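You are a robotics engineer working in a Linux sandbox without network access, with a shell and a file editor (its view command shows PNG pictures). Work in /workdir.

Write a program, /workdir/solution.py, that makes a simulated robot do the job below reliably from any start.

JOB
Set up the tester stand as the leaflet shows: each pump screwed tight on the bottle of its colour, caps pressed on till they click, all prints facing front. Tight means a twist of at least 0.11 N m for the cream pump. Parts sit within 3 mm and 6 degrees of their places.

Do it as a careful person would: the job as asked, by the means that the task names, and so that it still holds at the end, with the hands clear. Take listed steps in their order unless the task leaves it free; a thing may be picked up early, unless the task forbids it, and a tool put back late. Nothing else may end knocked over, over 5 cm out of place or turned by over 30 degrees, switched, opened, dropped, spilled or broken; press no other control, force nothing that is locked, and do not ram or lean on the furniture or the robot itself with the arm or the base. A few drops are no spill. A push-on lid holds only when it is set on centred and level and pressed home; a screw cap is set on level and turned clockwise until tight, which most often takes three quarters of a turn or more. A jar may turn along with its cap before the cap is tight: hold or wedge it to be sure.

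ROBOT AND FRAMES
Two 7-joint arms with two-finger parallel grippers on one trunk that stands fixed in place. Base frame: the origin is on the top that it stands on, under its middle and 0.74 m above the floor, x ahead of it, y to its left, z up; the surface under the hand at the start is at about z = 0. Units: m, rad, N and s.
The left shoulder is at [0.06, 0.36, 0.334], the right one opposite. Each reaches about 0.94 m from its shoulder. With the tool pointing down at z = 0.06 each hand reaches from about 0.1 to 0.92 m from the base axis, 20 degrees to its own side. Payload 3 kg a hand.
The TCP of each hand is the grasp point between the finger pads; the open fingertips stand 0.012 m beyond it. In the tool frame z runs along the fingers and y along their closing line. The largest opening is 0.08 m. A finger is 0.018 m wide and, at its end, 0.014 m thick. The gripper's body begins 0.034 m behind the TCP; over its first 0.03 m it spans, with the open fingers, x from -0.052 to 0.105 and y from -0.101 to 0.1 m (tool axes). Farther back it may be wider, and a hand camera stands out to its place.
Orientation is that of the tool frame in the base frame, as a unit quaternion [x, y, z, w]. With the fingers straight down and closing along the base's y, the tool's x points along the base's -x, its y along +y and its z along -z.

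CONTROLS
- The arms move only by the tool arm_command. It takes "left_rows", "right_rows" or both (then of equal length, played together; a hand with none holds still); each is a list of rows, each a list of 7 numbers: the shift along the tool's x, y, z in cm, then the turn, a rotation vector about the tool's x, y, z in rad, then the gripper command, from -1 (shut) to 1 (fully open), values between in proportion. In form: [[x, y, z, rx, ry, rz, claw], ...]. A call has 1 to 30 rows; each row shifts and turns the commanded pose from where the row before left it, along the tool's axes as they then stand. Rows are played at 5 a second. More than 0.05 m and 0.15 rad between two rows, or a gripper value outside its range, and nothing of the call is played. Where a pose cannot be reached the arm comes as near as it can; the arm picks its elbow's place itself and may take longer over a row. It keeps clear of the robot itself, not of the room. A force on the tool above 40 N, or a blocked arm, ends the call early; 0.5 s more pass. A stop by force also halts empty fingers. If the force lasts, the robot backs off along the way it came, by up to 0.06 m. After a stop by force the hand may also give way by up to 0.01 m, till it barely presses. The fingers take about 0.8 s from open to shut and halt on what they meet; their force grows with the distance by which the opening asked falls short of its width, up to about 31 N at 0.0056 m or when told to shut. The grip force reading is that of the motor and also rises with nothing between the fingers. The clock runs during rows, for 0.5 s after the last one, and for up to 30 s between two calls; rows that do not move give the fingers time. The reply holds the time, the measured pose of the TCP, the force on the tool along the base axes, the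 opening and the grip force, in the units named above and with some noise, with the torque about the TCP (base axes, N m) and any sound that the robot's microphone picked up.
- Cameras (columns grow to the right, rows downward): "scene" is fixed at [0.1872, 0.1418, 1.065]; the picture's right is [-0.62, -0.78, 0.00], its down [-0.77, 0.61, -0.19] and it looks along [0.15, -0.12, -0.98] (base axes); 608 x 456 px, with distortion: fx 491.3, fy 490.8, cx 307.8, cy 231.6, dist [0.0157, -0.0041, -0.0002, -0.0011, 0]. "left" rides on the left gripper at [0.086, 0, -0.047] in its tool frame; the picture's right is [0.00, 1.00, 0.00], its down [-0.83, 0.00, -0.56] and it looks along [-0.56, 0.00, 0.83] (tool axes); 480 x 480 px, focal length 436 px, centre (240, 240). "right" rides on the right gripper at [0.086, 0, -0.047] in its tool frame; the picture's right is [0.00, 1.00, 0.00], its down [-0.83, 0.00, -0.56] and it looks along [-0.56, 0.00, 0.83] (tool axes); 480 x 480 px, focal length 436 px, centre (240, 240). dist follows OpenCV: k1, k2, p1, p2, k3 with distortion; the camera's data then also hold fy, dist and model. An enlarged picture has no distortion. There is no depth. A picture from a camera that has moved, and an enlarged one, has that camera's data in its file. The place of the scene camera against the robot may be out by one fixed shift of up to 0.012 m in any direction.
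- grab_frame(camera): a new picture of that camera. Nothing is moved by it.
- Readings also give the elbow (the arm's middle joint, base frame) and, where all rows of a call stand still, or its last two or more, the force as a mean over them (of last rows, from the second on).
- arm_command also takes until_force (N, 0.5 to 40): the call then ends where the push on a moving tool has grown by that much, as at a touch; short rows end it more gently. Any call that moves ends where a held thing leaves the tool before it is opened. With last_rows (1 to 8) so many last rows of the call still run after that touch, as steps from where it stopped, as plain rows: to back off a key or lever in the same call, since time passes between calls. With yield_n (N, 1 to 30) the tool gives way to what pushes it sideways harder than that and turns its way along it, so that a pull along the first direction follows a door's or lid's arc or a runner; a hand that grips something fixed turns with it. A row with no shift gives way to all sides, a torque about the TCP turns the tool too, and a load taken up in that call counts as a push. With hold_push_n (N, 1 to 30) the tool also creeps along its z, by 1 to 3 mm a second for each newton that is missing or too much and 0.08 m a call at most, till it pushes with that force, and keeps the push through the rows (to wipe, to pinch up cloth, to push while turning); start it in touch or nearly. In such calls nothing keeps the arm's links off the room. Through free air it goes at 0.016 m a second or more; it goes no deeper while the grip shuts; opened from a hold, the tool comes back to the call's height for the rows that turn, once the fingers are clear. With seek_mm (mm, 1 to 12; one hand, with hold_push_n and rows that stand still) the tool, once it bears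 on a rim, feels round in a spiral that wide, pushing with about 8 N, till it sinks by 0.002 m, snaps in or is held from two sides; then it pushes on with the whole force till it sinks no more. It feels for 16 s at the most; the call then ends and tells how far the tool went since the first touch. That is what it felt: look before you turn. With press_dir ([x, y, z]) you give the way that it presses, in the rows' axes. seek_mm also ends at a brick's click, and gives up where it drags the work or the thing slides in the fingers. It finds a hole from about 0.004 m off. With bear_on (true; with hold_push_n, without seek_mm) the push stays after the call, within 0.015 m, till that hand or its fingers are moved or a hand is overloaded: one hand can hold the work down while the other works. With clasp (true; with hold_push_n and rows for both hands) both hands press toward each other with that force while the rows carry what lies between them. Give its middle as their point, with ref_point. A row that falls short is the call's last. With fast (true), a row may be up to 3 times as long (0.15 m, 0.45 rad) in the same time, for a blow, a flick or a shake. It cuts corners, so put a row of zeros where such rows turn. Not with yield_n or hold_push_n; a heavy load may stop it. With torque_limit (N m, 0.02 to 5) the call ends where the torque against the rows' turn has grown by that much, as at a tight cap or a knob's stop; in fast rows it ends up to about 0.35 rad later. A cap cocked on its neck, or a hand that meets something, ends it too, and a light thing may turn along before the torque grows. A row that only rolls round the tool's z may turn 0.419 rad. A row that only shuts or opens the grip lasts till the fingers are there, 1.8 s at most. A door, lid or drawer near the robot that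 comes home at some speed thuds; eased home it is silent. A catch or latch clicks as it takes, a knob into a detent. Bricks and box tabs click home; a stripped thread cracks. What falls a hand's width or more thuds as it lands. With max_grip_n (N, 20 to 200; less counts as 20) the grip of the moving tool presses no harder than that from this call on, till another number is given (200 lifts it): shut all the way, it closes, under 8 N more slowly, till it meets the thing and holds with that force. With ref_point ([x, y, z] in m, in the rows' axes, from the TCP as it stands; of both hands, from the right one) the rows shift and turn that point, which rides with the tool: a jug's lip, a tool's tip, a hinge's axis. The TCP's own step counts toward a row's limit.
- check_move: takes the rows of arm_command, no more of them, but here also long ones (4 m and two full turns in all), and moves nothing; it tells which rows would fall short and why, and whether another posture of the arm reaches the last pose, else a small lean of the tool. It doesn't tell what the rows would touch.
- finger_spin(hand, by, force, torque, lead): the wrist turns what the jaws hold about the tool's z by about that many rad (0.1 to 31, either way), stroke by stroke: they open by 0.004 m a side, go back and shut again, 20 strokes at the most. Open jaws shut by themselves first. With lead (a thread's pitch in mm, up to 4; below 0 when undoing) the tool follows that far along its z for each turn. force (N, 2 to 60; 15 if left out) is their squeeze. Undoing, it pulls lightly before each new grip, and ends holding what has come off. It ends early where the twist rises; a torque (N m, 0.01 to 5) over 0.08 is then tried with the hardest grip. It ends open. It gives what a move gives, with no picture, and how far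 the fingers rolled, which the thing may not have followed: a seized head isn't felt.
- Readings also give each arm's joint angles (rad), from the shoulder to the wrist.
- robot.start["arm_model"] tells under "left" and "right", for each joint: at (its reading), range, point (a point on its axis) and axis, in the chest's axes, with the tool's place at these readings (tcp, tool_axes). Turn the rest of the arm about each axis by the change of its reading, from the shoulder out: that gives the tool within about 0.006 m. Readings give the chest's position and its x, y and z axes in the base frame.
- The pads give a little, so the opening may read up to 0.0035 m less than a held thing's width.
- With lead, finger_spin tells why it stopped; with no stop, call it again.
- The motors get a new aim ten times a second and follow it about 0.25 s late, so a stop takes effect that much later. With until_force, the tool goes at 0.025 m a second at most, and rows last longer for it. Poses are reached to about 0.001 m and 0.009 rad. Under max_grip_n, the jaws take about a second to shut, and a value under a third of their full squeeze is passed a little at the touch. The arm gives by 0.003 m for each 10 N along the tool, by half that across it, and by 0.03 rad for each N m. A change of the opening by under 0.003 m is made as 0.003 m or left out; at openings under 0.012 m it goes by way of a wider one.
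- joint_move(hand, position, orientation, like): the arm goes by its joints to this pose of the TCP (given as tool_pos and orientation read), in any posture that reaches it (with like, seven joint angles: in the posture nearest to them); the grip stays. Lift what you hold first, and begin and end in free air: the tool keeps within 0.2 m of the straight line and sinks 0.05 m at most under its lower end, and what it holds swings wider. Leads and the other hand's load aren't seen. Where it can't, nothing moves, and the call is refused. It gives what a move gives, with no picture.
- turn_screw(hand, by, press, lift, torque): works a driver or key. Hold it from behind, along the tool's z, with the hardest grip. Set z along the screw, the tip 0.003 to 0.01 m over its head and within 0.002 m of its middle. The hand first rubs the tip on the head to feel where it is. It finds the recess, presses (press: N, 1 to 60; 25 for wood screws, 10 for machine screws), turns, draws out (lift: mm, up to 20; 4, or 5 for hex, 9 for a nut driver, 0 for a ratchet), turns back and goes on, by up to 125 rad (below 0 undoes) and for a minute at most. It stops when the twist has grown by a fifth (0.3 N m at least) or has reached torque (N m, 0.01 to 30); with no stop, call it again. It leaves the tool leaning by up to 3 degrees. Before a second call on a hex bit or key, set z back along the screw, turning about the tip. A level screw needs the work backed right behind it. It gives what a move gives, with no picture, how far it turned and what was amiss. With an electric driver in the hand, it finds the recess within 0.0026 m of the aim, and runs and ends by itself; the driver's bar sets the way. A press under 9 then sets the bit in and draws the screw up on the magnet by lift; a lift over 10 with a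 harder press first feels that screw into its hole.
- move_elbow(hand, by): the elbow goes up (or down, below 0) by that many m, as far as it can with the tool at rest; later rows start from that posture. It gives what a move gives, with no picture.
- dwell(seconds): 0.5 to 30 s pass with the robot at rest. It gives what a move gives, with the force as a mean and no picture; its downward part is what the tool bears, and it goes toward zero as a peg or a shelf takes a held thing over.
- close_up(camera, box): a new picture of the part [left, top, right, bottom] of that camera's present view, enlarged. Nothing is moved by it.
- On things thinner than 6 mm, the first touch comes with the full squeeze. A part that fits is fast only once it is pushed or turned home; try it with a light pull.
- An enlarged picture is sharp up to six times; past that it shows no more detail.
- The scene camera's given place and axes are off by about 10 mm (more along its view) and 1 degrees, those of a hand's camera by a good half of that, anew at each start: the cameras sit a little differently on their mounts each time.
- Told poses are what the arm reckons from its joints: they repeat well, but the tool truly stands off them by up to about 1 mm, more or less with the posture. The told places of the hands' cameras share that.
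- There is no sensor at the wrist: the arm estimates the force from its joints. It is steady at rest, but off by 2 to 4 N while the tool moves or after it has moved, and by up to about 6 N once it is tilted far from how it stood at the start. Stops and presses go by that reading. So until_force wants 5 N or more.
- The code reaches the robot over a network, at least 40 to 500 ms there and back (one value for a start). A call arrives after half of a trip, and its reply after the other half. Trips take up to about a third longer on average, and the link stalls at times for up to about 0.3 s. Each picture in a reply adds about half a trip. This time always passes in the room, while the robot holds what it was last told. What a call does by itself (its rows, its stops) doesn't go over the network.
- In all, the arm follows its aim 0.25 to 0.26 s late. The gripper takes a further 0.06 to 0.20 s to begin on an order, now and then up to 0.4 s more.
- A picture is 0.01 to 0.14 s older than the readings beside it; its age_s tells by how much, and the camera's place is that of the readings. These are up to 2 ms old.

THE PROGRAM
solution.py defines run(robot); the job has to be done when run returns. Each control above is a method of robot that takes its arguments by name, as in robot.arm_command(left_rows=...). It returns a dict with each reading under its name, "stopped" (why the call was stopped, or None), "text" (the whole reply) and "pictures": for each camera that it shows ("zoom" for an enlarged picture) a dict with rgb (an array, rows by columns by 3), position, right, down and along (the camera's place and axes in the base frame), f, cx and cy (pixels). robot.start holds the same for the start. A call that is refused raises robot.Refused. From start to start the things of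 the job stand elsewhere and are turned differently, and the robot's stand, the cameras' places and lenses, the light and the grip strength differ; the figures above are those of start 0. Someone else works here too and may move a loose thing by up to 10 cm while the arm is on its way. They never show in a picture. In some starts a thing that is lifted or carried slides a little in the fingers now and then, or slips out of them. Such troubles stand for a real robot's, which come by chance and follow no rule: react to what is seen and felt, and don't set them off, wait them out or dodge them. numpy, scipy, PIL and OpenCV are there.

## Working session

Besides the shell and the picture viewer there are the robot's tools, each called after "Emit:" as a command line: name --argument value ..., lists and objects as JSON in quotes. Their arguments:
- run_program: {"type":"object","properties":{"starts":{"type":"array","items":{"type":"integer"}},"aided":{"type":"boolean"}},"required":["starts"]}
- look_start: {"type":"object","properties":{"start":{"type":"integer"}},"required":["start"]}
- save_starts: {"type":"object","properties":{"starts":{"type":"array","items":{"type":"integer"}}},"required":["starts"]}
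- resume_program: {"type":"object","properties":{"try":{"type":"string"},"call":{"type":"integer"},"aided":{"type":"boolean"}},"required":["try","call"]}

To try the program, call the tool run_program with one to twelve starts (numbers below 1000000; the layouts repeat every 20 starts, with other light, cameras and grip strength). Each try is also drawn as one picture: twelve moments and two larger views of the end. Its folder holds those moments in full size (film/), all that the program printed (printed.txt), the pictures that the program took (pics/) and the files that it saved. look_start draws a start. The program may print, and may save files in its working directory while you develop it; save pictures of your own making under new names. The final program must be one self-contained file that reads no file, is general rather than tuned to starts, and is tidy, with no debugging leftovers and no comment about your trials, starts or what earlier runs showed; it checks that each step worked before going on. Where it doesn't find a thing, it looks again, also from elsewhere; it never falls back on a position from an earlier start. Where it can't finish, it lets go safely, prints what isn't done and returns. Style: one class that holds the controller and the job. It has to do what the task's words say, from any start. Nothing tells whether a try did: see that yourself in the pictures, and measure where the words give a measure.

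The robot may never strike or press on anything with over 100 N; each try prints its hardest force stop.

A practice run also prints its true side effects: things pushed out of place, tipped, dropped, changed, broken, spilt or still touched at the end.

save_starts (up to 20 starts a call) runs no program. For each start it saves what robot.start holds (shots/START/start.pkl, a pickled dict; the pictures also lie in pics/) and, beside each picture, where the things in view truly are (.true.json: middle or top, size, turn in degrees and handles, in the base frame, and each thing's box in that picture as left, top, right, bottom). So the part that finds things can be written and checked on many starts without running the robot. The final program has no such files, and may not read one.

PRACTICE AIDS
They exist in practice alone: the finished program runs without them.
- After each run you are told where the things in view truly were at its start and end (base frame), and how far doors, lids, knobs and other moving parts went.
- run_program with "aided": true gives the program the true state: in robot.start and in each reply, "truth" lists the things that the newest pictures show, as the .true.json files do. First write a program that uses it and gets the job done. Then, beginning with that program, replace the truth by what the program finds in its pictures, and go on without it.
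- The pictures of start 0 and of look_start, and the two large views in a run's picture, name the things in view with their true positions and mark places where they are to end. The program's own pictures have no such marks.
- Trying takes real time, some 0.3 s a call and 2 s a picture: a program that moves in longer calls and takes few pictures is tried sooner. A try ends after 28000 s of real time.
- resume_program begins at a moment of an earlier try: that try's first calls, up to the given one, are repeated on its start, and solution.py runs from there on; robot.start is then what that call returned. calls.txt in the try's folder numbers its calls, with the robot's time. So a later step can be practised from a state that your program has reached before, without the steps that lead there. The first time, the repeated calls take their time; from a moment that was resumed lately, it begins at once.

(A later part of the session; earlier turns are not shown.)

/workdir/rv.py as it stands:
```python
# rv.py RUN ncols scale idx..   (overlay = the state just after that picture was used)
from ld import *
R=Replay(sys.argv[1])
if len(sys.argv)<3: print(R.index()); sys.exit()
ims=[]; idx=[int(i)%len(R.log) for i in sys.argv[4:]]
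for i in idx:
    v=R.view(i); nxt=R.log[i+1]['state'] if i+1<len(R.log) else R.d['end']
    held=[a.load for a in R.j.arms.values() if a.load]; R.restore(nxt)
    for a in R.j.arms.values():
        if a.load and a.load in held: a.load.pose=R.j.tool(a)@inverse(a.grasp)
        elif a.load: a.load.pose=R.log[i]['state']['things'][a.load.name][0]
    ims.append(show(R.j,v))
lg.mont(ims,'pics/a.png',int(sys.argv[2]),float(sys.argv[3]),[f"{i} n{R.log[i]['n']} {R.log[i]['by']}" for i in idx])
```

View /workdir/runs/049_start2178/film.png

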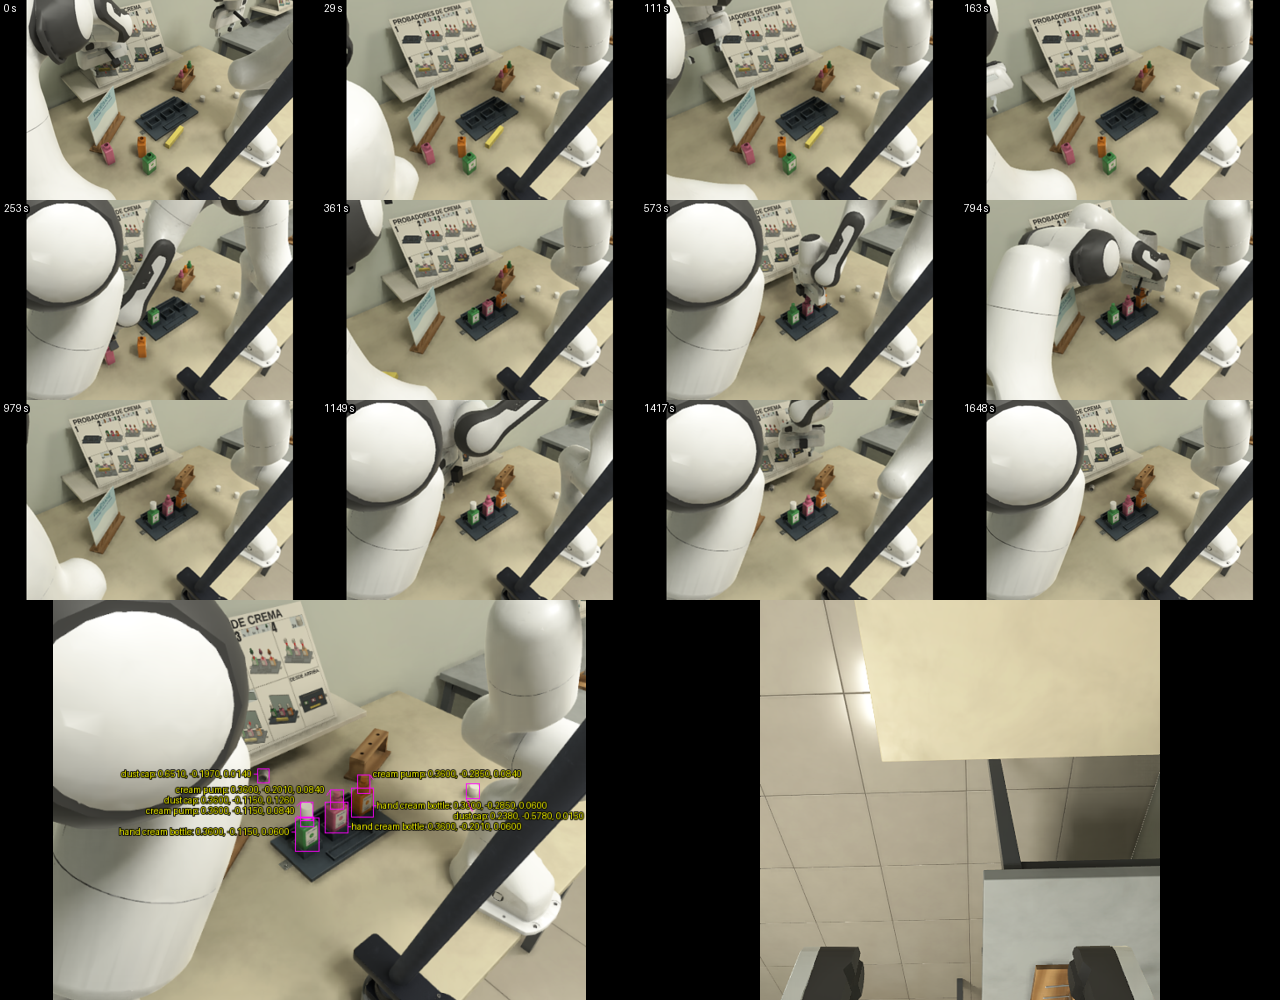

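```bash
cd /workdir && python rv.py 049_start2178 4 0.66 85 86 87 89 90 91 93 100 132 133 134 135 && sed -n '/^478 /,/^503 /p' runs/049_start2178/moves.txt | cut -c1-170; sed -n '/^598 /,/^602 /p' runs/049_start2178/moves.txt | cut -c1-170
```

```text
478 1008s p84 r joint swing<swing<travel<take_turn<hover<set_in<ins [0.3594, -0.2, 0.2112] F [0.5, -0.4, 0.0] w 0.0267  
479 1009s p84 r arm_c glide<blocked<approach<hover<set_in<install<a [0.3595, -0.2, 0.2122] F [0.4, -0.1, -0.5] w 0.0267  
481 1013s p85 r arm_c glide<blocked<approach<hover<set_in<install<a [0.3599, -0.2001, 0.1612] F [-1.1, 0.6, 1.1] w 0.0267  
483 1015s p86 r arm_c glide<blocked<approach<set_in<install<attempt [0.36, -0.1999, 0.1424] F [0.0, -0.4, 1.9] w 0.0267  
484 1017s p86 r arm_c glide<set_in<install<attempt<attempt<work<run [0.3601, -0.2, 0.1332] F [-1.0, 0.9, 5.1] w 0.0267  
485 1018s p86 r arm_c set_fingers<ease_off<ease_off<let_go<install< [0.3598, -0.2001, 0.1335] F [-0.9, 0.1, 0.4] w 0.0386  
487 1020s p87 r arm_c set_fingers<ease_off<ease_off<let_go<install< [0.3598, -0.2001, 0.1334] F [-0.9, 0.3, -0.5] w 0.0267  
488 1021s p87 r arm_c set_fingers<ease_off<ease_off<let_go<install< [0.3598, -0.2002, 0.1336] F [-0.9, 0.2, 0.1] w 0.0386  
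490 1022s p88 r arm_c set_fingers<ease_off<ease_off<let_go<install< [0.3598, -0.2002, 0.1335] F [-0.8, 0.3, -0.5] w 0.0267  
491 1024s p88 r arm_c set_fingers<ease_off<ease_off<let_go<install< [0.3597, -0.2003, 0.1336] F [-0.8, 0.2, 0.0] w 0.0386  
493 1025s p89 r arm_c set_fingers<ease_off<ease_off<let_go<install< [0.3597, -0.2003, 0.1335] F [-0.6, 0.4, -0.4] w 0.0267  
494 1026s p89 r arm_c set_fingers<ease_off<ease_off<let_go<install< [0.3597, -0.2003, 0.1336] F [-0.9, 0.2, -0.1] w 0.0386  
496 1028s p90 r arm_c set_fingers<ease_off<ease_off<let_go<install< [0.3603, -0.1996, 0.1335] F [-0.7, -0.4, -0.6] w 0.0267  
497 1030s p90 r arm_c set_fingers<let_go<install<attempt<attempt<wo [0.3596, -0.203, 0.1322] F [-0.9, -12.5, 0.4] w 0.0591  
498 1032s p90 r arm_c glide<let_go<install<attempt<attempt<work<run [0.3598, -0.1971, 0.1739] F [-0.5, -0.3, -1.8] w 0.0607  
500 1033s p91 r arm_c glide<let_go<install<attempt<attempt<work<run [0.36, -0.2002, 0.2135] F [-1.0, 0.1, -0.4] w 0.0607  
502 1036s p92 r joint swing<travel<take_turn<look_at<search<inspect [0.3263, -0.2, 0.2946] F [0.3, 0.6, -1.0] w 0.0607  
504 1041s p93 r joint swing<travel<take_turn<look_at<search<inspect [0.4917, -0.2769, 0.2529] F [-1.6, 0.8, 0.5] w 0.0607  
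506 1048s p94 r joint swing<swing<swing<travel<take_turn<look_at<se [0.4786, -0.4697, 0.2949] F [0.1, 1.0, -0.5] w 0.0607  
507 1050s p94 r joint swing<swing<swing<travel<take_turn<look_at<se [0.3825, -0.632, 0.3356] F [0.5, -0.5, 1.2] w 0.0607  
508 1052s p94 r joint swing<swing<travel<take_turn<look_at<search<i [0.0493, -0.7448, 0.4131] F [1.0, -0.6, -1.4] w 0.0607  
509 1055s p94 l joint swing<swing<swing<travel<take_turn<look_at<se [0.3201, 0.6886, 0.3716] F [1.1, -1.2, 0.9] w 0.0  
510 1057s p94 l joint swing<swing<swing<travel<take_turn<look_at<se [0.5008, 0.4452, 0.3288] F [0.6, -0.9, 1.2] w 0.0  
511 1061s p94 l joint swing<swing<travel<take_turn<look_at<search<i [0.2112, -0.1055, 0.2394] F [2.2, -1.3, 0.6] w 0.0  
513 1071s p95 l joint swing<travel<take_turn<look_at<survey<search< [0.3982, -0.0049, 0.3526] F [0.8, -0.9, 0.5] w 0.0  
515 1073s p96 l joint swing<travel<take_turn<look_at<survey<search< [0.458, 0.2823, 0.3525] F [0.1, -0.9, 0.5] w 0.0  
517 1076s p97 l joint swing<travel<take_turn<look_at<survey<search< [0.2442, 0.2194, 0.3527] F [1.2, -0.5, 1.0] w 0.0  
519 1079s p98 l joint swing<travel<take_turn<look_at<survey<search< [0.1365, -0.0083, 0.3531] F [-0.3, -2.3, 0.4] w 0.0  
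521 1083s p99 l joint swing<swing<travel<take_turn<look_at<survey<s [0.4394, 0.4062, 0.3821] F [2.2, -2.9, 0.6] w 0.0  
522 1086s p99 l joint swing<swing<travel<take_turn<look_at<survey<s [0.0489, 0.7447, 0.4124] F [2.8, -0.2, 1.5] w 0.0  
523 1089s p99 r joint swing<travel<take_turn<look_at<survey<search< [0.185, -0.3196, 0.3533] F [0.8, -1.3, -0.8] w 0.0607  
525 1092s p100 r joint swing<travel<take_turn<look_at<survey<search< [0.2028, -0.6387, 0.3527] F [0.7, -0.1, 0.4] w 0.0607  
527 1096s p101 r joint swing<travel<take_turn<look_at<survey<search< [0.3983, -0.4972, 0.353] F [-0.4, 0.9, 0.1] w 0.0607  
529 1103s p102 r joint swing<travel<take_turn<look_at<survey<search< [0.3555, -0.6567, 0.3385] F [-0.7, -0.1, -0.6] w 0.0607  
531 1106s p103 r joint swing<swing<travel<take_turn<look_at<survey<s [0.4962, -0.5091, 0.3583] F [-0.7, -0.2, -0.4] w 0.0607  
532 1107s p103 r joint swing<swing<travel<take_turn<look_at<survey<s [0.5636, -0.3074, 0.3387] F [-0.9, -0.6, -0.9] w 0.0607  
534 1116s p104 r joint swing<travel<take_turn<look_at<survey<search< [0.1426, -0.0568, 0.3152] F [0.5, 0.7, -0.6] w 0.0607  
536 1120s p105 r joint swing<travel<take_turn<look_at<survey<search< [0.4603, -0.2085, 0.3391] F [-2.1, 1.3, 1.3] w 0.0607  
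538 1123s p106 r joint swing<travel<take_turn<look_at<survey<search< [0.3649, 0.0055, 0.3389] F [0.1, -0.8, 0.7] w 0.0607  
540 1125s p107 r joint swing<travel<take_turn<look_at<survey<search< [0.3426, 0.256, 0.3149] F [-0.4, -0.7, 0.5] w 0.0607  
542 1128s p108 r joint swing<travel<take_turn<look_at<survey<search< [0.4774, 0.2557, 0.315] F [-0.7, -0.3, -0.9] w 0.0607  
544 1139s p109 r joint swing<travel<take_turn<look_at<survey<search< [0.2959, 0.1022, 0.3145] F [1.0, 1.0, 1.1] w 0.0607  
546 1143s p110 r joint swing<travel<take_turn<look_at<survey<search< [0.3105, 0.0718, 0.2809] F [0.3, 0.6, 1.3] w 0.0607  
548 1145s p111 r joint swing<travel<take_turn<look_at<survey<search< [0.2821, 0.0768, 0.315] F [1.7, -0.8, 0.3] w 0.0607  
550 1149s p112 r joint swing<travel<take_turn<look_at<survey<search< [0.3035, 0.0326, 0.3148] F [-1.5, 0.6, 0.7] w 0.0607  
552 1151s p113 r joint swing<travel<take_turn<look_at<survey<search< [0.3279, -0.2121, 0.2808] F [0.5, 0.5, 0.3] w 0.0607  
554 1155s p114 r joint swing<travel<take_turn<look_at<survey<search< [0.1795, -0.7655, 0.3153] F [-0.2, 0.7, -0.2] w 0.0607  
556 1157s p115 r joint swing<travel<take_turn<look_at<survey<search< [0.3572, -0.6635, 0.3151] F [-1.1, -0.9, 1.2] w 0.0607  
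558 1169s p116 r joint swing<travel<take_turn<look_at<search<inspect [0.4031, -0.1994, 0.2927] F [0.6, -1.7, -0.8] w 0.0607  
560 1172s p117 r joint swing<swing<travel<take_turn<look_at<search<i [0.45, -0.2353, 0.2657] F [-1.0, -0.7, 0.0] w 0.0607  
561 1174s p117 r joint swing<swing<swing<travel<take_turn<look_at<se [0.4713, -0.2559, 0.2575] F [-1.3, 0.5, 0.9] w 0.0607  
562 1176s p117 r joint swing<swing<swing<travel<take_turn<look_at<se [0.4914, -0.2766, 0.2533] F [-2.1, 1.6, -0.4] w 0.0607  
564 1187s p118 r joint swing<travel<take_turn<look_at<search<inspect [0.2672, -0.0498, 0.2393] F [1.9, 0.0, 0.5] w 0.0607  
566 1196s p119 r joint swing<travel<take_turn<look_at<survey<search< [0.3982, 0.0433, 0.3524] F [-0.4, 0.6, -0.2] w 0.0607  
568 1198s p120 r joint swing<travel<take_turn<look_at<survey<search< [0.4587, 0.2373, 0.3522] F [-0.6, -1.0, -0.7] w 0.0607  
570 1201s p121 r joint swing<travel<take_turn<look_at<survey<search< [0.2449, 0.22, 0.353] F [0.9, -1.8, -0.5] w 0.0607  
572 1204s p122 r joint swing<travel<take_turn<look_at<survey<search< [0.1998, -0.0282, 0.3526] F [-0.3, 0.1, -0.5] w 0.0607  
574 1206s p123 r joint swing<travel<take_turn<look_at<survey<search< [0.1795, -0.2977, 0.353] F [-0.5, 0.5, -0.6] w 0.0607  
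576 1210s p124 r joint swing<travel<take_turn<look_at<survey<search< [0.2033, -0.6391, 0.3533] F [0.5, 0.9, 0.0] w 0.0607  
578 1213s p125 r joint swing<travel<take_turn<look_at<survey<search< [0.3979, -0.4975, 0.3527] F [-0.9, -0.5, -0.2] w 0.0607  
580 1222s p126 r joint swing<travel<take_turn<look_at<survey<search< [0.357, -0.6557, 0.3387] F [-0.9, -0.1, -0.2] w 0.0607  
582 1225s p127 r joint swing<swing<travel<take_turn<look_at<survey<s [0.496, -0.5082, 0.3587] F [-0.9, -0.7, -0.5] w 0.0607  
583 1227s p127 r joint swing<swing<travel<take_turn<look_at<survey<s [0.5638, -0.3067, 0.3388] F [0.3, -1.2, 0.5] w 0.0607  
585 1235s p128 r joint swing<travel<take_turn<look_at<survey<search< [0.1426, -0.0575, 0.3151] F [0.7, 0.4, 0.5] w 0.0607  
587 1239s p129 r joint swing<travel<take_turn<look_at<survey<search< [0.4599, -0.2093, 0.3387] F [-1.0, 0.1, 0.2] w 0.0607  
589 1241s p130 r joint swing<travel<take_turn<look_at<survey<search< [0.3637, 0.0059, 0.3386] F [0.1, -0.5, -0.8] w 0.0607  
591 1244s p131 r joint swing<travel<take_turn<look_at<survey<search< [0.3418, 0.2566, 0.315] F [-0.4, -0.3, 1.2] w 0.0607  
593 1246s p132 r joint swing<travel<take_turn<look_at<survey<search< [0.4769, 0.2559, 0.315] F [-0.6, 0.0, 0.6] w 0.0607  
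595 1256s p133 r joint swing<swing<swing<travel<take_turn<look_at<su [0.5165, 0.1709, 0.3278] F [-0.5, 1.6, 0.5] w 0.0607  
596 1258s p133 r joint swing<swing<swing<travel<take_turn<look_at<su [0.5397, 0.076, 0.3324] F [-0.4, 0.3, 0.5] w 0.0607  
597 1259s p133 r joint swing<swing<swing<travel<take_turn<look_at<su [0.542, -0.0244, 0.3274] F [-0.9, 1.5, 1.3] w 0.0607  
598 1261s p133 r joint swing<swing<swing<travel<take_turn<look_at<su [0.5228, -0.1237, 0.3153] F [0.3, 2.2, -0.4] w 0.0607  
600 1263s p134 r joint swing<travel<take_turn<look_at<survey<search< [0.5288, 0.0702, 0.2814] F [-0.2, 0.0, 1.6] w 0.0607  thud, thud
602 1266s p135 r joint swing<travel<take_turn<look_at<survey<search< [0.389, 0.1104, 0.2815] F [-0.3, -0.3, -0.2] w 0.0607  
604 1269s p136 r joint swing<travel<take_turn<look_at<survey<search< [0.3773, -0.0497, 0.2816] F [-0.2, -0.2, 0.4] w 0.0607  
606 1271s p137 r joint swing<travel<take_turn<look_at<survey<search< [0.3287, -0.2115, 0.2818] F [-0.1, 0.5, -0.4] w 0.0607  
608 1275s p138 r joint swing<travel<take_turn<look_at<survey<search< [0.18, -0.7656, 0.3145] F [0.5, 0.8, 0.2] w 0.0607  
610 1278s p139 r joint swing<travel<take_turn<look_at<survey<search< [0.3569, -0.6637, 0.3154] F [-0.7, -0.8, -0.6] w 0.0607  
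612 1291s p140 r joint swing<travel<take_turn<look_at<search<inspect [0.4029, -0.2003, 0.2927] F [-0.3, -2.4, -0.7] w 0.0607  
614 1294s p141 r joint swing<swing<travel<take_turn<look_at<search<i [0.4499, -0.2353, 0.2651] F [-1.6, 1.5, 0.5] w 0.0607  
615 1296s p141 r joint swing<swing<swing<travel<take_turn<look_at<se [0.4719, -0.2557, 0.2578] F [-1.6, 0.6, 0.4] w 0.0607  
616 1297s p141 r joint swing<swing<swing<travel<take_turn<look_at<se [0.4911, -0.2766, 0.2535] F [-1.6, -0.3, 1.0] w 0.0607  
618 1304s p142 r joint swing<travel<take_turn<look_at<search<inspect [0.4173, -0.406, 0.2047] F [-0.9, 0.9, 0.6] w 0.0607  
620 1314s p143 r joint swing<swing<travel<take_turn<look_at<survey<s [0.4769, -0.2405, 0.263] F [-0.5, -0.8, 0.0] w 0.0607  
621 1315s p143 r joint swing<swing<travel<take_turn<look_at<survey<s [0.3999, -0.0029, 0.3534] F [0.1, 0.3, 1.2] w 0.0607  
623 1318s p144 r joint swing<travel<take_turn<look_at<survey<search< [0.3967, 0.2206, 0.3534] F [-0.7, -0.9, 2.4] w 0.0607  
625 1325s p145 r joint swing<travel<take_turn<look_at<survey<search< [0.2448, 0.2196, 0.353] F [0.5, -0.9, -1.1] w 0.0607  
627 1327s p146 r joint swing<travel<take_turn<look_at<survey<search< [0.1982, -0.0281, 0.3536] F [0.4, -0.4, 0.2] w 0.0607  
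629 1330s p147 r joint swing<travel<take_turn<look_at<survey<search< [0.1786, -0.2982, 0.3527] F [-0.1, -0.1, 0.6] w 0.0607  
631 1334s p148 r joint swing<travel<take_turn<look_at<survey<search< [0.2018, -0.639, 0.3527] F [-0.8, 0.8, -1.4] w 0.0607  
633 1336s p149 r joint swing<travel<take_turn<look_at<survey<search< [0.3983, -0.4956, 0.3524] F [-1.9, -0.9, 0.5] w 0.0607  
635 1345s p150 r joint swing<travel<take_turn<look_at<survey<search< [0.3562, -0.6564, 0.3398] F [-0.7, -0.5, 1.3] w 0.0607  
637 1349s p151 r joint swing<swing<travel<take_turn<look_at<survey<s [0.496, -0.5082, 0.3599] F [0.2, -0.4, 0.0] w 0.0607  
638 1350s p151 r joint swing<swing<travel<take_turn<look_at<survey<s [0.5634, -0.3062, 0.3386] F [-0.2, -0.4, 0.3] w 0.0607  
640 1358s p152 r joint swing<travel<take_turn<look_at<survey<search< [0.143, -0.0569, 0.3153] F [0.3, 0.5, 1.1] w 0.0607  
642 1362s p153 r joint swing<travel<take_turn<look_at<survey<search< [0.4595, -0.209, 0.339] F [-0.6, 1.3, 1.4] w 0.0607  
644 1365s p154 r joint swing<travel<take_turn<look_at<survey<search< [0.3628, 0.0061, 0.3384] F [0.6, -1.3, -0.5] w 0.0607  
646 1367s p155 r joint swing<travel<take_turn<look_at<survey<search< [0.3419, 0.2567, 0.3148] F [-0.6, -0.2, 0.4] w 0.0607  
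648 1370s p156 r joint swing<travel<take_turn<look_at<survey<search< [0.4768, 0.2559, 0.3147] F [-1.4, 0.0, 0.9] w 0.0607  
650 1381s p157 r joint swing<travel<take_turn<look_at<survey<search< [0.2967, 0.1024, 0.3149] F [-0.7, 1.1, 0.0] w 0.0607  
652 1384s p158 r joint swing<travel<take_turn<look_at<survey<search< [0.3111, 0.0714, 0.2813] F [-0.1, 1.0, 1.5] w 0.0607  
654 1387s p159 r joint swing<travel<take_turn<look_at<survey<search< [0.283, 0.0768, 0.3148] F [-0.5, -0.5, 0.3] w 0.0607  
656 1390s p160 r joint swing<travel<take_turn<look_at<survey<search< [0.3031, 0.0326, 0.3153] F [-0.5, 1.5, 0.9] w 0.0607  
658 1392s p161 r joint swing<travel<take_turn<look_at<survey<search< [0.3282, -0.2112, 0.281] F [-0.4, 1.2, -0.9] w 0.0607  
660 1396s p162 r joint swing<travel<take_turn<look_at<survey<search< [0.1792, -0.7657, 0.3152] F [1.1, 0.5, 0.7] w 0.0607  
662 1399s p163 r joint swing<travel<take_turn<look_at<survey<search< [0.3575, -0.6633, 0.3149] F [-0.8, -0.9, 0.9] w 0.0607  
664 1411s p164 r joint swing<travel<take_turn<look_at<search<inspect [0.4037, -0.1997, 0.2931] F [-0.8, -1.8, -0.7] w 0.0607  
666 1414s p165 r joint swing<swing<travel<take_turn<look_at<search<i [0.4512, -0.2356, 0.2656] F [-1.8, 1.0, 0.5] w 0.0607  
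667 1416s p165 r joint swing<swing<swing<travel<take_turn<look_at<se [0.4729, -0.2553, 0.2579] F [-1.0, 0.4, -0.2] w 0.0607  
668 1417s p165 r joint swing<swing<swing<travel<take_turn<look_at<se [0.492, -0.2761, 0.2532] F [-0.6, 1.4, 0.8] w 0.0607  
670 1425s p166 r joint swing<travel<take_turn<look_at<search<inspect [0.44, -0.3979, 0.2052] F [-0.4, 1.3, 0.3] w 0.0607  
672 1435s p167 r joint swing<travel<take_turn<look_at<survey<search< [0.401, -0.0019, 0.3534] F [0.9, 0.0, 0.6] w 0.0607  
674 1437s p168 r joint swing<travel<take_turn<look_at<survey<search< [0.3975, 0.2211, 0.3528] F [-1.1, -0.1, 1.5] w 0.0607  
676 1444s p169 r joint swing<travel<take_turn<look_at<survey<search< [0.2447, 0.2199, 0.3533] F [-0.7, -0.5, -0.1] w 0.0607  
678 1447s p170 r joint swing<travel<take_turn<look_at<survey<search< [0.1987, -0.0275, 0.3529] F [1.1, 0.1, 0.0] w 0.0607  
680 1449s p171 r joint swing<travel<take_turn<look_at<survey<search< [0.179, -0.2979, 0.3531] F [-0.7, 0.5, 0.0] w 0.0607  
682 1453s p172 r joint swing<travel<take_turn<look_at<survey<search< [0.2021, -0.6392, 0.353] F [0.9, 1.0, 0.4] w 0.0607  
684 1455s p173 r joint swing<travel<take_turn<look_at<survey<search< [0.3988, -0.4954, 0.3527] F [-0.9, -1.6, 0.0] w 0.0607  
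686 1464s p174 r joint swing<travel<take_turn<look_at<survey<search< [0.3564, -0.6559, 0.3388] F [0.6, 2.2, 0.1] w 0.0607  
688 1467s p175 r joint swing<swing<travel<take_turn<look_at<survey<s [0.4954, -0.5084, 0.3581] F [0.5, -0.2, 0.2] w 0.0607  
689 1469s p175 r joint swing<swing<travel<take_turn<look_at<survey<s [0.5645, -0.3068, 0.3394] F [-1.0, -1.7, 1.1] w 0.0607  
691 1477s p176 r joint swing<travel<take_turn<look_at<survey<search< [0.1424, -0.0574, 0.3154] F [0.8, 0.6, 0.5] w 0.0607  
693 1481s p177 r joint swing<travel<take_turn<look_at<survey<search< [0.4599, -0.2091, 0.3386] F [-1.6, 1.2, 1.2] w 0.0607  
695 1484s p178 r joint swing<travel<take_turn<look_at<survey<search< [0.3646, 0.0054, 0.3387] F [1.0, -1.0, 1.5] w 0.0607  
697 1486s p179 r joint swing<travel<take_turn<look_at<survey<search< [0.343, 0.2563, 0.3152] F [1.1, -1.1, -0.6] w 0.0607  
699 1489s p180 r joint swing<travel<take_turn<look_at<survey<search< [0.4772, 0.2566, 0.3149] F [0.2, -0.3, 0.1] w 0.0607  
701 1500s p181 r joint swing<travel<take_turn<look_at<survey<search< [0.2965, 0.1024, 0.3145] F [0.6, 1.6, 1.2] w 0.0607  
703 1503s p182 r joint swing<travel<take_turn<look_at<survey<search< [0.3108, 0.0712, 0.2814] F [-0.7, 1.4, 1.3] w 0.0607  
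705 1506s p183 r joint swing<travel<take_turn<look_at<survey<search< [0.2829, 0.0765, 0.3152] F [0.6, 0.9, -0.8] w 0.0607  
707 1509s p184 r joint swing<travel<take_turn<look_at<survey<search< [0.3036, 0.0324, 0.3151] F [-1.1, 0.7, 0.7] w 0.0607  
709 1512s p185 r joint swing<travel<take_turn<look_at<survey<search< [0.329, -0.2107, 0.2818] F [-0.2, -0.5, -0.3] w 0.0607  
711 1516s p186 r joint swing<travel<take_turn<look_at<survey<search< [0.18, -0.7652, 0.3149] F [1.2, -0.8, 1.4] w 0.0607  
713 1519s p187 r joint swing<travel<take_turn<look_at<survey<search< [0.3569, -0.6635, 0.315] F [-1.1, -0.8, 0.4] w 0.0607  
715 1531s p188 r joint swing<travel<take_turn<look_at<search<inspect [0.4031, -0.1997, 0.2926] F [0.4, -1.0, -0.5] w 0.0607  
717 1534s p189 r joint swing<swing<travel<take_turn<look_at<search<i [0.4504, -0.2374, 0.2655] F [-0.3, 0.6, 0.4] w 0.0607  
718 1536s p189 r joint swing<swing<swing<travel<take_turn<look_at<se [0.4716, -0.257, 0.2574] F [-1.7, 2.1, 0.5] w 0.0607  
719 1537s p189 r joint swing<swing<swing<travel<take_turn<look_at<se [0.4917, -0.2765, 0.2533] F [-1.1, 0.7, 0.7] w 0.0607  
721 1544s p190 r joint swing<travel<take_turn<look_at<search<inspect [0.4343, -0.4003, 0.2047] F [1.2, 0.4, 0.4] w 0.0607  
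723 1552s p191 r joint swing<travel<take_turn<look_at<survey<search< [0.4008, -0.0018, 0.3532] F [0.8, -0.7, -0.1] w 0.0607  
725 1555s p192 r joint swing<travel<take_turn<look_at<survey<search< [0.3969, 0.2213, 0.3531] F [0.2, -0.2, 1.6] w 0.0607  
727 1562s p193 r joint swing<travel<take_turn<look_at<survey<search< [0.2451, 0.2201, 0.3527] F [-0.5, -0.5, -0.6] w 0.0607  
729 1564s p194 r joint swing<travel<take_turn<look_at<survey<search< [0.199, -0.0284, 0.3531] F [0.7, -0.3, -0.2] w 0.0607  
731 1567s p195 r joint swing<travel<take_turn<look_at<survey<search< [0.1786, -0.2973, 0.3529] F [1.3, 1.3, -0.3] w 0.0607  
733 1570s p196 r joint swing<travel<take_turn<look_at<survey<search< [0.2018, -0.6395, 0.3529] F [1.7, 1.0, 0.1] w 0.0607  
735 1573s p197 r joint swing<travel<take_turn<look_at<survey<search< [0.3987, -0.496, 0.3524] F [-0.8, -0.9, -0.5] w 0.0607  
737 1582s p198 r joint swing<travel<take_turn<look_at<survey<search< [0.3564, -0.6559, 0.3394] F [0.1, 0.4, 0.0] w 0.0607  
739 1585s p199 r joint swing<swing<travel<take_turn<look_at<survey<s [0.4964, -0.5089, 0.3594] F [-2.0, 0.7, -0.1] w 0.0607  
740 1587s p199 r joint swing<swing<travel<take_turn<look_at<survey<s [0.5638, -0.3061, 0.3388] F [-1.1, 0.1, 1.3] w 0.0607  
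742 1595s p200 r joint swing<travel<take_turn<look_at<survey<search< [0.1424, -0.0576, 0.3149] F [0.4, 0.2, 0.6] w 0.0607  
744 1599s p201 r joint swing<travel<take_turn<look_at<survey<search< [0.4596, -0.2091, 0.3391] F [-0.3, 2.1, 0.4] w 0.0607  
746 1601s p202 r joint swing<travel<take_turn<look_at<survey<search< [0.3627, 0.0066, 0.3385] F [1.1, -0.7, -0.3] w 0.0607  
748 1603s p203 r joint swing<travel<take_turn<look_at<survey<search< [0.3419, 0.2562, 0.3149] F [0.5, -1.2, 1.7] w 0.0607  
750 1606s p204 r joint swing<travel<take_turn<look_at<survey<search< [0.4766, 0.256, 0.3152] F [-0.6, -0.8, 1.1] w 0.0607  
752 1616s p205 r joint swing<swing<swing<travel<take_turn<look_at<su [0.5169, 0.1715, 0.3287] F [-1.3, -0.1, 0.3] w 0.0607  
753 1617s p205 r joint swing<swing<swing<travel<take_turn<look_at<su [0.5388, 0.0759, 0.3334] F [-0.3, 1.4, -0.1] w 0.0607  
754 1618s p205 r joint swing<swing<swing<travel<take_turn<look_at<su [0.5413, -0.0238, 0.3288] F [0.6, 0.4, 2.3] w 0.0607  
755 1620s p205 r joint swing<swing<swing<travel<take_turn<look_at<su [0.523, -0.1233, 0.3151] F [0.5, 2.0, 0.3] w 0.0607  
757 1622s p206 r joint swing<travel<take_turn<look_at<survey<search< [0.5289, 0.072, 0.2812] F [0.3, -0.8, 0.3] w 0.0607  
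759 1624s p207 r joint swing<travel<take_turn<look_at<survey<search< [0.3892, 0.1108, 0.2814] F [0.6, 0.0, 0.4] w 0.0607  
761 1627s p208 r joint swing<travel<take_turn<look_at<survey<search< [0.3774, -0.0502, 0.2816] F [0.3, 0.4, -0.6] w 0.0607  
763 1630s p209 r joint swing<travel<take_turn<look_at<survey<search< [0.3286, -0.2113, 0.2813] F [0.4, 1.4, 0.4] w 0.0607  
765 1634s p210 r joint swing<travel<take_turn<look_at<survey<search< [0.1798, -0.7655, 0.3149] F [0.8, 1.9, 0.9] w 0.0607  
767 1637s p211 r joint swing<travel<take_turn<look_at<survey<search< [0.3565, -0.6639, 0.3146] F [0.5, 0.5, 1.4] w 0.0607  
769 1648s p212 r joint swing<travel<withdraw<work<run<<module><_run_ [0.0484, -0.745, 0.413] F [0.2, -1.0, -0.5] w 0.0607  
598 1261s p133 r joint swing<swing<swing<travel<take_turn<look_at<su [0.5228, -0.1237, 0.3153] F [0.3, 2.2, -0.4] w 0.0607  
600 1263s p134 r joint swing<travel<take_turn<look_at<survey<search< [0.5288, 0.0702, 0.2814] F [-0.2, 0.0, 1.6] w 0.0607  thud, thud
602 1266s p135 r joint swing<travel<take_turn<look_at<survey<search< [0.389, 0.1104, 0.2815] F [-0.3, -0.3, -0.2] w 0.0607  
```

View /workdir/pics/a.png

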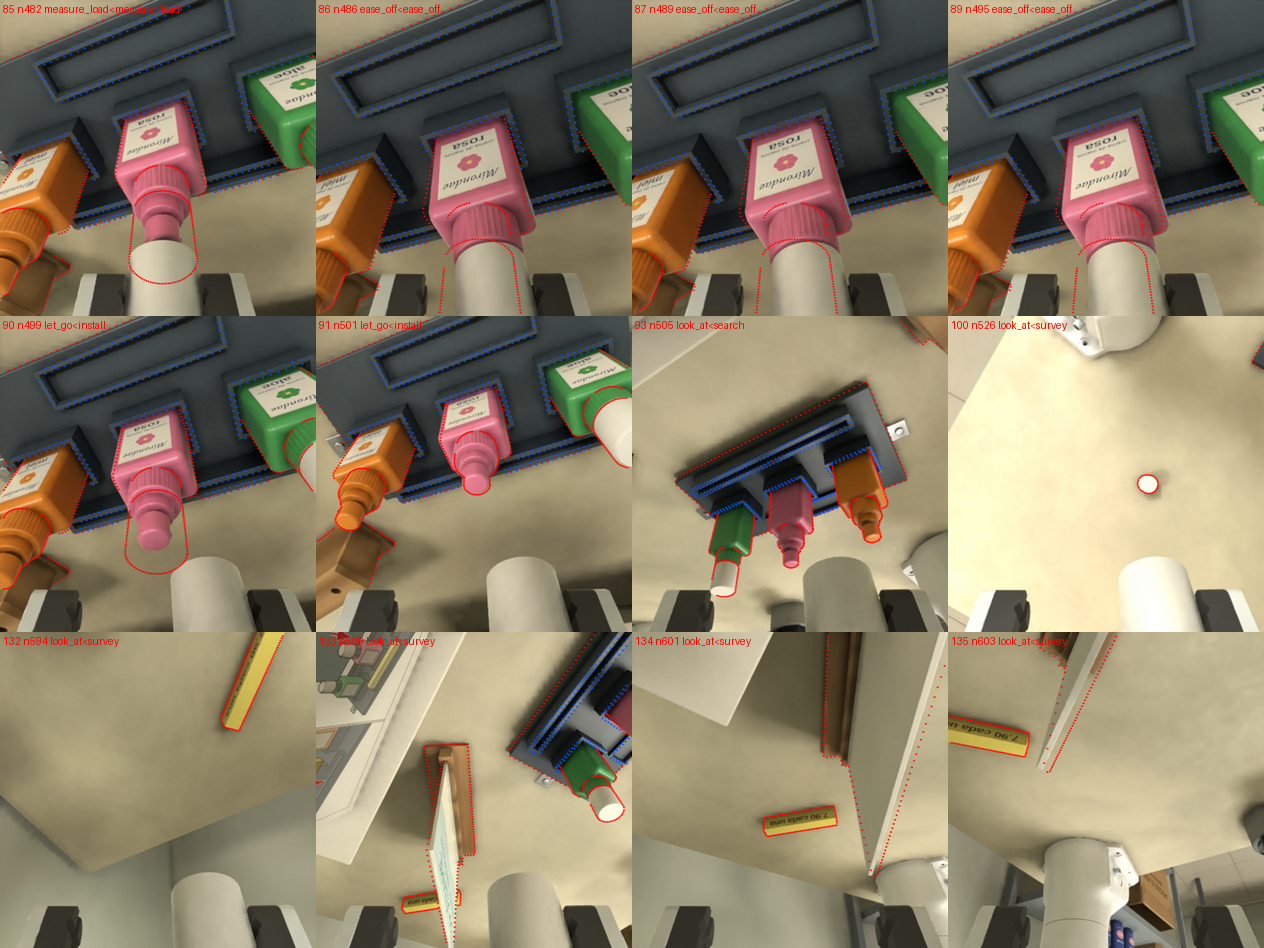

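```bash
cd /workdir && cat r_cling.py; sed -n 195,248p src/40_job.py; grep -l CLINGS runs/*/notes.txt; grep -n "def " src/20_robot.py | tr -s ' ' | tr '\n' ';'
```

```text
def run(robot):
    j = revive(robot); arm = j.arms["left"]; rng = np.random.default_rng(1)
    home = j.tool(arm); spot = np.array([0.28, -0.25]); Z = np.zeros(6)
    def cap():
        j.snapshot("left"); j.log.clear(); j.calls.clear()
        t = min((t for t in j.truth if t["name"] == "dust cap"), key=lambda t: length(np.array(t["centre"]) - j.tool(arm)[:3, 3]), default=None)
        return t and (np.array(t["centre"]), t["tilt"], t["yaw"])
    def dz(v, n): return [np.array([0, 0, v, 0, 0, 0])] * n
    stats = {}
    try:
        j.set_fingers(arm, 0.0); j.rise(arm, 0.04); home[:2, 3] = spot; j.glide(arm, shift(z=0.04) @ home); j.glide(arm, home, 0.005)
        j.set_fingers(arm, 0.061); c = cap(); print(c)
        for k in range(240):
            mode = ("full", "high", "deep")[k % 3]
            want = 255 + rng.choice((-1, 1)) * rng.uniform(2, 7)
            turn = ((c[2] - want - yaw_of(home) / DEGREE + 15) % 30 - 15) * DEGREE
            pose = spin(z=turn) @ home; pose[:2, 3] = c[0][:2]
            pose[2, 3] = {"high": 0.026, "deep": 0.0145}.get(mode, 0.02)
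            pose = pose @ shift(*rng.normal(0, 0.0007, 2))
            j.glide(arm, pose); j.set_fingers(arm, 0.0); w0 = j.width(arm)
            back = np.append(np.append(spot - c[0][:2], 0) @ pose[:3, :3], [0, 0, 0]) / 4
            j.play(arm, dz(-0.01, 1) + [back] * 4 + [Z] * 2 + dz(0.005, 2) + [Z])
            w, at = j.width(arm), j.tool(arm); marks = ""
            for again in range(6):
                j.set_fingers(arm, 0.045)
                c = cap(); d = (c[0] - at[:3, 3]) @ at[:3, :3]
                rel = (c[2] - yaw_of(at) / DEGREE) % 30
                print(k, again, mode, f"want {want:.0f} w {w0 / MM:.1f} {w / MM:.1f} d {(d / MM).round(1)} tilt {c[1]} rel {rel:.0f}", file=open("trials.txt", "a"))
                if abs(d[1]) < 0.004: break
                j.set_fingers(arm, 0.0)
            stats.setdefault(mode, []).append(str(again))
            if c[1] > 20 or length(d[:2]) > 0.03: break
    except Exception:
        traceback.print_exc(file=sys.stdout)
    for m, s in stats.items(): print(m, "".join(s))
    def take(self, thing, arm, grasp, way):
        """Picks a thing up, after looking at it from above and from close by."""
        self.take_turn(arm, way.posture)
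        self.set_fingers(arm, way.opening)
        views = []
        near = apply(thing.pose, thing.shape.corners)[:, 2].max() - (thing.pose @ grasp)[2, 3] + 0.025
        for height in (way.top, min(near, way.top)):
            if views:
                self.approach(arm, way.over(height) @ thing.pose @ way.turn @ grasp, thing)
            views.append(self.snapshot(arm.hand))
            if self.gone(thing, views[-1:]) or self.gone(thing, views):
                self.lose(thing)
                raise Setback(f"the {thing.name} is no longer where it was seen")
        self.settle(arm, way.over(height) @ thing.pose @ way.turn @ grasp)
        arm.origin, way.spot, self.clicked = way, thing.pose, False
        self.grip(arm, thing, thing.pose @ way.turn, grasp)
        self.lift(arm, way)

    def grip(self, arm, thing, pose, grasp):
        """Goes down round a thing and closes the fingers on it."""
        self.approach(arm, pose @ grasp, thing)
        self.settle(arm, pose @ grasp)
        for _ in range(2):
            self.set_fingers(arm, 0.0)
            if -0.0037 < self.width(arm) - self.grip_width(thing, grasp) < 0.002:
                break
        else:
            self.lose(thing)
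            raise Setback(f"the fingers did not close on the {thing.name}")
        off = inverse(self.tool(arm)) @ pose @ grasp
        arm.load, arm.grasp = thing, grasp @ shift(-off[0, 3], 0, -off[2, 3])
        arm.held_width, arm.firm_grasp = self.width(arm), arm.grasp

    def lift(self, arm, way):
        start = self.tool(arm)
        if self.blocked(arm, way.over(0.03) @ start, force=15):
            thing, arm.load = arm.load, None
            self.lose(thing)
            raise Setback(f"the {thing.name} is stuck")
        height = self.carrying_height(arm.load, start, self.carried_by(arm), way.over)
        self.glide(arm, way.over(min(height, way.top)) @ start)

    def side_view(self, arm):
        """A list with the other hand's picture of the held part; empty if it cannot see it."""
        other, thing = self.other(arm), arm.load
        if self.active is other:
            return [self.snapshot(other.hand)]
        across = np.arctan2(*self.tool(arm)[1::-1, 1])
        for angles, distance in (((0, 20, 40) if thing.kind == "card" else (35, 55), 0.22), ((10, 25, 45), 0.28)):
            headings = across + np.add.outer(np.outer(angles, (1, -1)), (0, 180)).ravel() * DEGREE
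            if views := self.look_at(thing.pose[:3, 3], distance + thing.shape.size / 2, [other],
                                     leans=(65, 50), thing=thing, headings=headings):
                return views
        return []
runs/039_start2125/notes.txt
runs/042_start2140/notes.txt
runs/044_start2161/notes.txt
runs/049_start2172/notes.txt
runs/049_start2178/notes.txt
18: def __init__(self, robot):;40: def add_thing(self, name, kind, colour):;46: def model_arm(self, hand):;76: def link_poses(arm, postures):;86: def tool_at(self, arm, postures):;90: def postures_for(arm, pose):;118: def hand_balls(opening, load=None, grasp=None):;130: def arm_balls(self, arm, postures, carried):;138: def carried_by(self, arm):;141: def other(self, arm):;146: def room_gaps(self, centres, radii, skip=(), floor=-1.0, within=0.06):;165: def hand_gaps(self, poses, carried, skip=()):;173: def clearance(self, arm, postures, carried, skip=(), partner=None):;197: def call(self, control, **arguments):;215: def lose(self, thing):;221: def tool(self, arm):;225: def posture(self, arm):;228: def width(self, arm):;231: def play(self, arm, steps, **options):;241: def steps_to(self, arm, pose, stride):;248: def glide(self, arm, pose, stride=0.01, touch=None):;254: def blocked(self, arm, pose, force=7):;265: def approach(self, arm, pose, thing=None):;274: def settle(self, arm, pose, point=np.zeros(3)):;284: def set_fingers(self, arm, opening, rows=1):;288: def rise(self, arm, height):;293: def strain(self, arm, postures):;302: def leeway(arm):;306: def best_posture(self, arm, poses, carried, skip=(), partner=None, extra=None):;338: def passable(self, arm, ends, margin):;344: def lean(postures):;348: def test(postures):;355: def advance(arm, start, goal, passable):;366: def waypoints(self, arm, start,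 goal, scatter):;385: def way_out(self, arm, end, passable):;399: def effort(self, arm, path):;406: def shortened(self, arm, path, passable):;424: def route(self, arm, goal):;451: def swing(self, arm, goal, depth=0):;475: def travel(self, arm, goal):;490: def parking(self, arm):;501: def take_turn(self, arm, posture):;
```

```bash
cd /workdir && sed -n '/take cap 1/,/take cap 2/p' runs/049_start2172/notes.txt | cut -c1-200 | head -30; awk '$1>=362 && $1<=420' runs/049_start2172/moves.txt | cut -c1-150
```

```text
[360 800s p68]    take cap 1 right up [0. 0. 1.] grasp [ 0.  0. 20.] [ 0.  0. -1.] cost 3.6 top 0.135 votes [  0.  -14.3]
[382 847s p71]    load 70 cap 1  [-0.8 -0.2  0. ] [-0.  0.  0.] err [-12.5  -1.7  11.5] tilt 0.4/10 base [ 0.5 -0.4]
[384 852s p71] SETBACK the right hand met something on its way down
[388 860s p72]    load 71 cap 1  [-1.5  0.1 -0. ] [0. 0. 0.] err [10.8 -5.9 11.2] tilt 0.1/6 base [ 0.  -0.1]
[390 865s p72] SETBACK the right hand met something on its way down
[391 867s p72]    set_down cap 1 [ 0.3597 -0.4262 -0.    ] [0. 0. 1.]
[413 904s p76]    CLINGS cap 1 ['err [ 7.7  9.7 11.1] tilt 0.1/0', 'err [ 7.7  9.7 11.1] tilt 0.1/0', 'err [ 7.7  9.7 11.1] tilt 0.1/0', 'err [ 7.7  9.7 11.1] tilt 0.1/0']
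[425 926s p80]    locate cap 1 ('up [0. 0. 1.] merit 0.80', 'err [ 0.3 -0.1 -0.5] tilt 0.0/0')
[425 926s p80]    take cap 1 right up [0. 0. 1.] grasp [ 0.  0. 22.] [-0.26  0.   -0.97] cost 1.7 top 0.135 votes [ 0. -2.]
[439 968s p83]    load 82 cap 1  [0.7 0.2 0.2] [-0.  0. -0.] err [-0.2  0.7 -0. ] tilt 0.2/0 base [-0.1  0.1]
[441 971s p84]    load 83 cap 1  [0.2 0.1 0.1] [-0. -0. -0.] err [0.5 0.  0.2] tilt 0.6/1 base [0.2 0. ]
[451 984s p87] done a cap on the green pump right err [0.1 0.3 0.3] tilt 0.0/0 
[462 1000s p87] heard snap
[463 1004s p87] done the green pump's cap pressed home right err [ 0.1  0.3 -1.5] tilt 0.0/0 
[463 1004s p87]    take cap 2 left up [0. 0. 1.] grasp [ 0.  0. 22.] [ 0.26  0.   -0.97] cost 2.0 top 0.135 votes [  0. -17.]
362 808s p68 r joint swing<swing<travel<take_turn<take<take<fetch< [0.3535, -0.6382, 0.0788] F [2.2, -0.2, 0.7] w 0.0426  
363 810s p68 r joint swing<swing<travel<take_turn<take<take<fetch< [0.1183, -0.8506, 0.1252] F [4.9, -1.4, -1.7] w 0.0426  
364 812s p68 r joint swing<swing<swing<travel<take_turn<take<take< [0.192, -0.7418, 0.1299] F [2.8, -1.3, 0.3] w 0.0426  
365 814s p68 r joint swing<swing<swing<travel<take_turn<take<take< [0.2518, -0.639, 0.1348] F [2.8, -1.4, 0.9] w 0.0426  
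366 816s p68 r joint swing<swing<travel<take_turn<take<take<fetch< [0.3579, -0.426, 0.1552] F [0.4, 0.7, -1.3] w 0.0426  
367 818s p68 r arm_c set_fingers<take<take<fetch<install<attempt<a [0.3579, -0.4261, 0.1551] F [0.5, 0.5, -1.3] w 0.0496  
369 823s p69 r arm_c glide<blocked<approach<take<take<fetch<instal [0.3607, -0.4256, 0.0542] F [-0.3, -0.7, 0.5] w 0.0496  
371 825s p70 r arm_c glide<settle<take<take<fetch<install<attempt< [0.3603, -0.4259, 0.0542] F [-0.4, -0.4, 0.4] w 0.0496  
372 826s p70 r arm_c glide<settle<take<take<fetch<install<attempt< [0.3599, -0.4261, 0.0541] F [-0.4, -0.5, 0.2] w 0.0496  
373 828s p70 r arm_c glide<blocked<approach<grip<take<take<fetch<i [0.3597, -0.4261, 0.0197] F [-0.2, -0.4, 1.1] w 0.0496  
374 829s p70 r arm_c set_fingers<grip<take<take<fetch<install<atte [0.3596, -0.426, 0.0197] F [-0.1, -0.3, 1.2] w 0.0263  
375 832s p70 r arm_c glide<blocked<lift<take<take<fetch<install<at [0.3596, -0.4269, 0.0493] F [0.1, 0.4, -0.3] w 0.0263  
376 833s p70 r arm_c glide<lift<take<take<fetch<install<attempt<at [0.3597, -0.4253, 0.0801] F [-0.8, -0.1, -1.4] w 0.0263  
377 839s p70 r joint swing<swing<travel<take_turn<hover<set_in<ins [0.3013, -0.4275, 0.0569] F [1.6, -1.4, 0.4] w 0.0263  
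378 841s p70 r joint swing<swing<travel<take_turn<hover<set_in<ins [0.3093, -0.465, 0.096] F [2.8, -2.9, -0.8] w 0.0258  
379 843s p70 r joint swing<swing<travel<take_turn<hover<set_in<ins [0.4094, -0.28, 0.1281] F [1.2, -0.3, -1.0] w 0.0258  
380 845s p70 r joint swing<swing<travel<take_turn<hover<set_in<ins [0.3604, -0.0157, 0.2108] F [1.6, 0.9, -1.2] w 0.0258  
381 847s p70 r arm_c glide<blocked<approach<hover<set_in<install<a [0.3593, -0.0137, 0.2107] F [1.4, 1.9, -1.4] w 0.0258  
383 851s p71 r arm_c glide<blocked<approach<hover<set_in<install<a [0.3621, -0.0146, 0.1667] F [0.0, -0.8, -0.8] w 0.0258 stopped in row 11 (right han
384 852s p71 r arm_c glide<blocked<approach<hover<set_in<install<a [0.3619, -0.0145, 0.1665] F [-0.1, -0.9, -0.7] w 0.0258 stopped in row 3 (right han
385 854s p71 r arm_c glide<back_out<back_out<attempt<attempt<work< [0.3602, -0.0159, 0.2117] F [-0.5, 0.7, -1.5] w 0.0258  
386 859s p71 r joint swing<travel<take_turn<hover<set_in<install<a [0.3596, -0.0143, 0.2104] F [0.2, 0.2, -0.6] w 0.0258  
387 860s p71 r arm_c glide<blocked<approach<hover<set_in<install<a [0.3595, -0.0143, 0.2104] F [0.2, 0.3, -0.7] w 0.0258  
389 864s p72 r arm_c glide<blocked<approach<hover<set_in<install<a [0.3584, -0.0136, 0.1665] F [1.0, 0.3, -0.2] w 0.0258 stopped in row 11 (right hand
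390 865s p72 r arm_c glide<blocked<approach<hover<set_in<install<a [0.3587, -0.0132, 0.1663] F [0.8, 0.3, -0.2] w 0.0258 stopped in row 3 (right hand)
391 867s p72 r arm_c glide<back_out<back_out<attempt<attempt<work< [0.36, -0.0144, 0.2105] F [1.1, 0.7, -0.4] w 0.0258  
392 873s p72 r joint swing<swing<travel<take_turn<set_down<set_dow [0.4013, -0.1093, 0.1659] F [0.3, -0.7, -1.5] w 0.0258  
393 875s p72 r joint swing<swing<travel<take_turn<set_down<set_dow [0.4252, -0.1991, 0.1533] F [1.8, -0.6, -0.8] w 0.0258  
394 877s p72 r joint swing<travel<take_turn<set_down<set_down<put_ [0.407, -0.317, 0.1394] F [1.7, 0.1, -1.8] w 0.0258  
395 878s p72 r joint swing<swing<travel<take_turn<set_down<set_dow [0.3721, -0.3732, 0.1319] F [0.7, 0.3, 0.6] w 0.0258  
396 880s p72 r joint swing<swing<travel<take_turn<set_down<set_dow [0.3593, -0.4256, 0.1554] F [0.0, 0.2, 0.3] w 0.0258  
397 881s p72 r arm_c glide<settle<set_down<set_down<put_back<attem [0.3585, -0.4277, 0.1544] F [0.2, -0.1, -0.1] w 0.0258  
398 882s p72 r arm_c glide<settle<set_down<set_down<put_back<attem [0.3595, -0.4272, 0.1548] F [-0.1, 0.0, -0.1] w 0.0258  
399 883s p72 r arm_c glide<settle<set_down<set_down<put_back<attem [0.3585, -0.4276, 0.1546] F [-0.3, -0.2, 0.1] w 0.0258  
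400 888s p72 r arm_c glide<blocked<approach<set_down<set_down<put_ [0.359, -0.4283, 0.0498] F [0.8, 0.2, 0.0] w 0.0258  
401 891s p72 r arm_c glide<set_down<set_down<put_back<attempt<atte [0.359, -0.4275, 0.0313] F [1.0, -0.4, 0.1] w 0.0258 stopped in row 8 (right hand):
402 892s p72 r arm_c set_fingers<ease_off<ease_off<let_go<set_down [0.359, -0.4274, 0.0313] F [1.2, -0.3, -0.2] w 0.0386  
404 894s p73 r arm_c set_fingers<ease_off<ease_off<let_go<set_down [0.359, -0.4274, 0.0313] F [1.1, -0.3, 0.0] w 0.0258  
405 896s p73 r arm_c set_fingers<ease_off<ease_off<let_go<set_down [0.359, -0.4274, 0.0312] F [1.1, -0.2, -0.2] w 0.0386  
407 897s p74 r arm_c set_fingers<ease_off<ease_off<let_go<set_down [0.359, -0.4274, 0.0312] F [1.2, -0.3, -0.1] w 0.0258  
408 899s p74 r arm_c set_fingers<ease_off<ease_off<let_go<set_down [0.359, -0.4274, 0.0312] F [1.2, -0.3, -0.1] w 0.0386  
410 900s p75 r arm_c set_fingers<ease_off<ease_off<let_go<set_down [0.359, -0.4274, 0.0311] F [1.1, -0.2, -0.2] w 0.0258  
411 902s p75 r arm_c set_fingers<ease_off<ease_off<let_go<set_down [0.359, -0.4274, 0.0311] F [1.1, -0.4, -0.2] w 0.0386  
413 904s p76 r arm_c set_fingers<ease_off<ease_off<let_go<set_down [0.359, -0.4274, 0.0311] F [1.2, -0.4, -0.1] w 0.0258  
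414 905s p76 r arm_c set_fingers<let_go<set_down<set_down<put_back [0.359, -0.4274, 0.031] F [1.2, -0.4, -0.3] w 0.0487  
415 907s p76 r arm_c glide<let_go<set_down<set_down<put_back<attem [0.3585, -0.4273, 0.0721] F [0.9, -0.8, -2.0] w 0.0487  
417 910s p77 r arm_c glide<let_go<set_down<set_down<put_back<attem [0.3589, -0.4274, 0.1662] F [-0.4, 0.5, -1.9] w 0.0487  
419 913s p78 r joint swing<travel<take_turn<look_at<search<inspect [0.3853, -0.3721, 0.1728] F [0.5, -1.5, -0.7] w 0.0487  
420 914s p78 r joint swing<swing<travel<take_turn<look_at<search<i [0.4452, -0.3585, 0.2203] F [1.8, -2.1, -0.7] w 0.0487  
```

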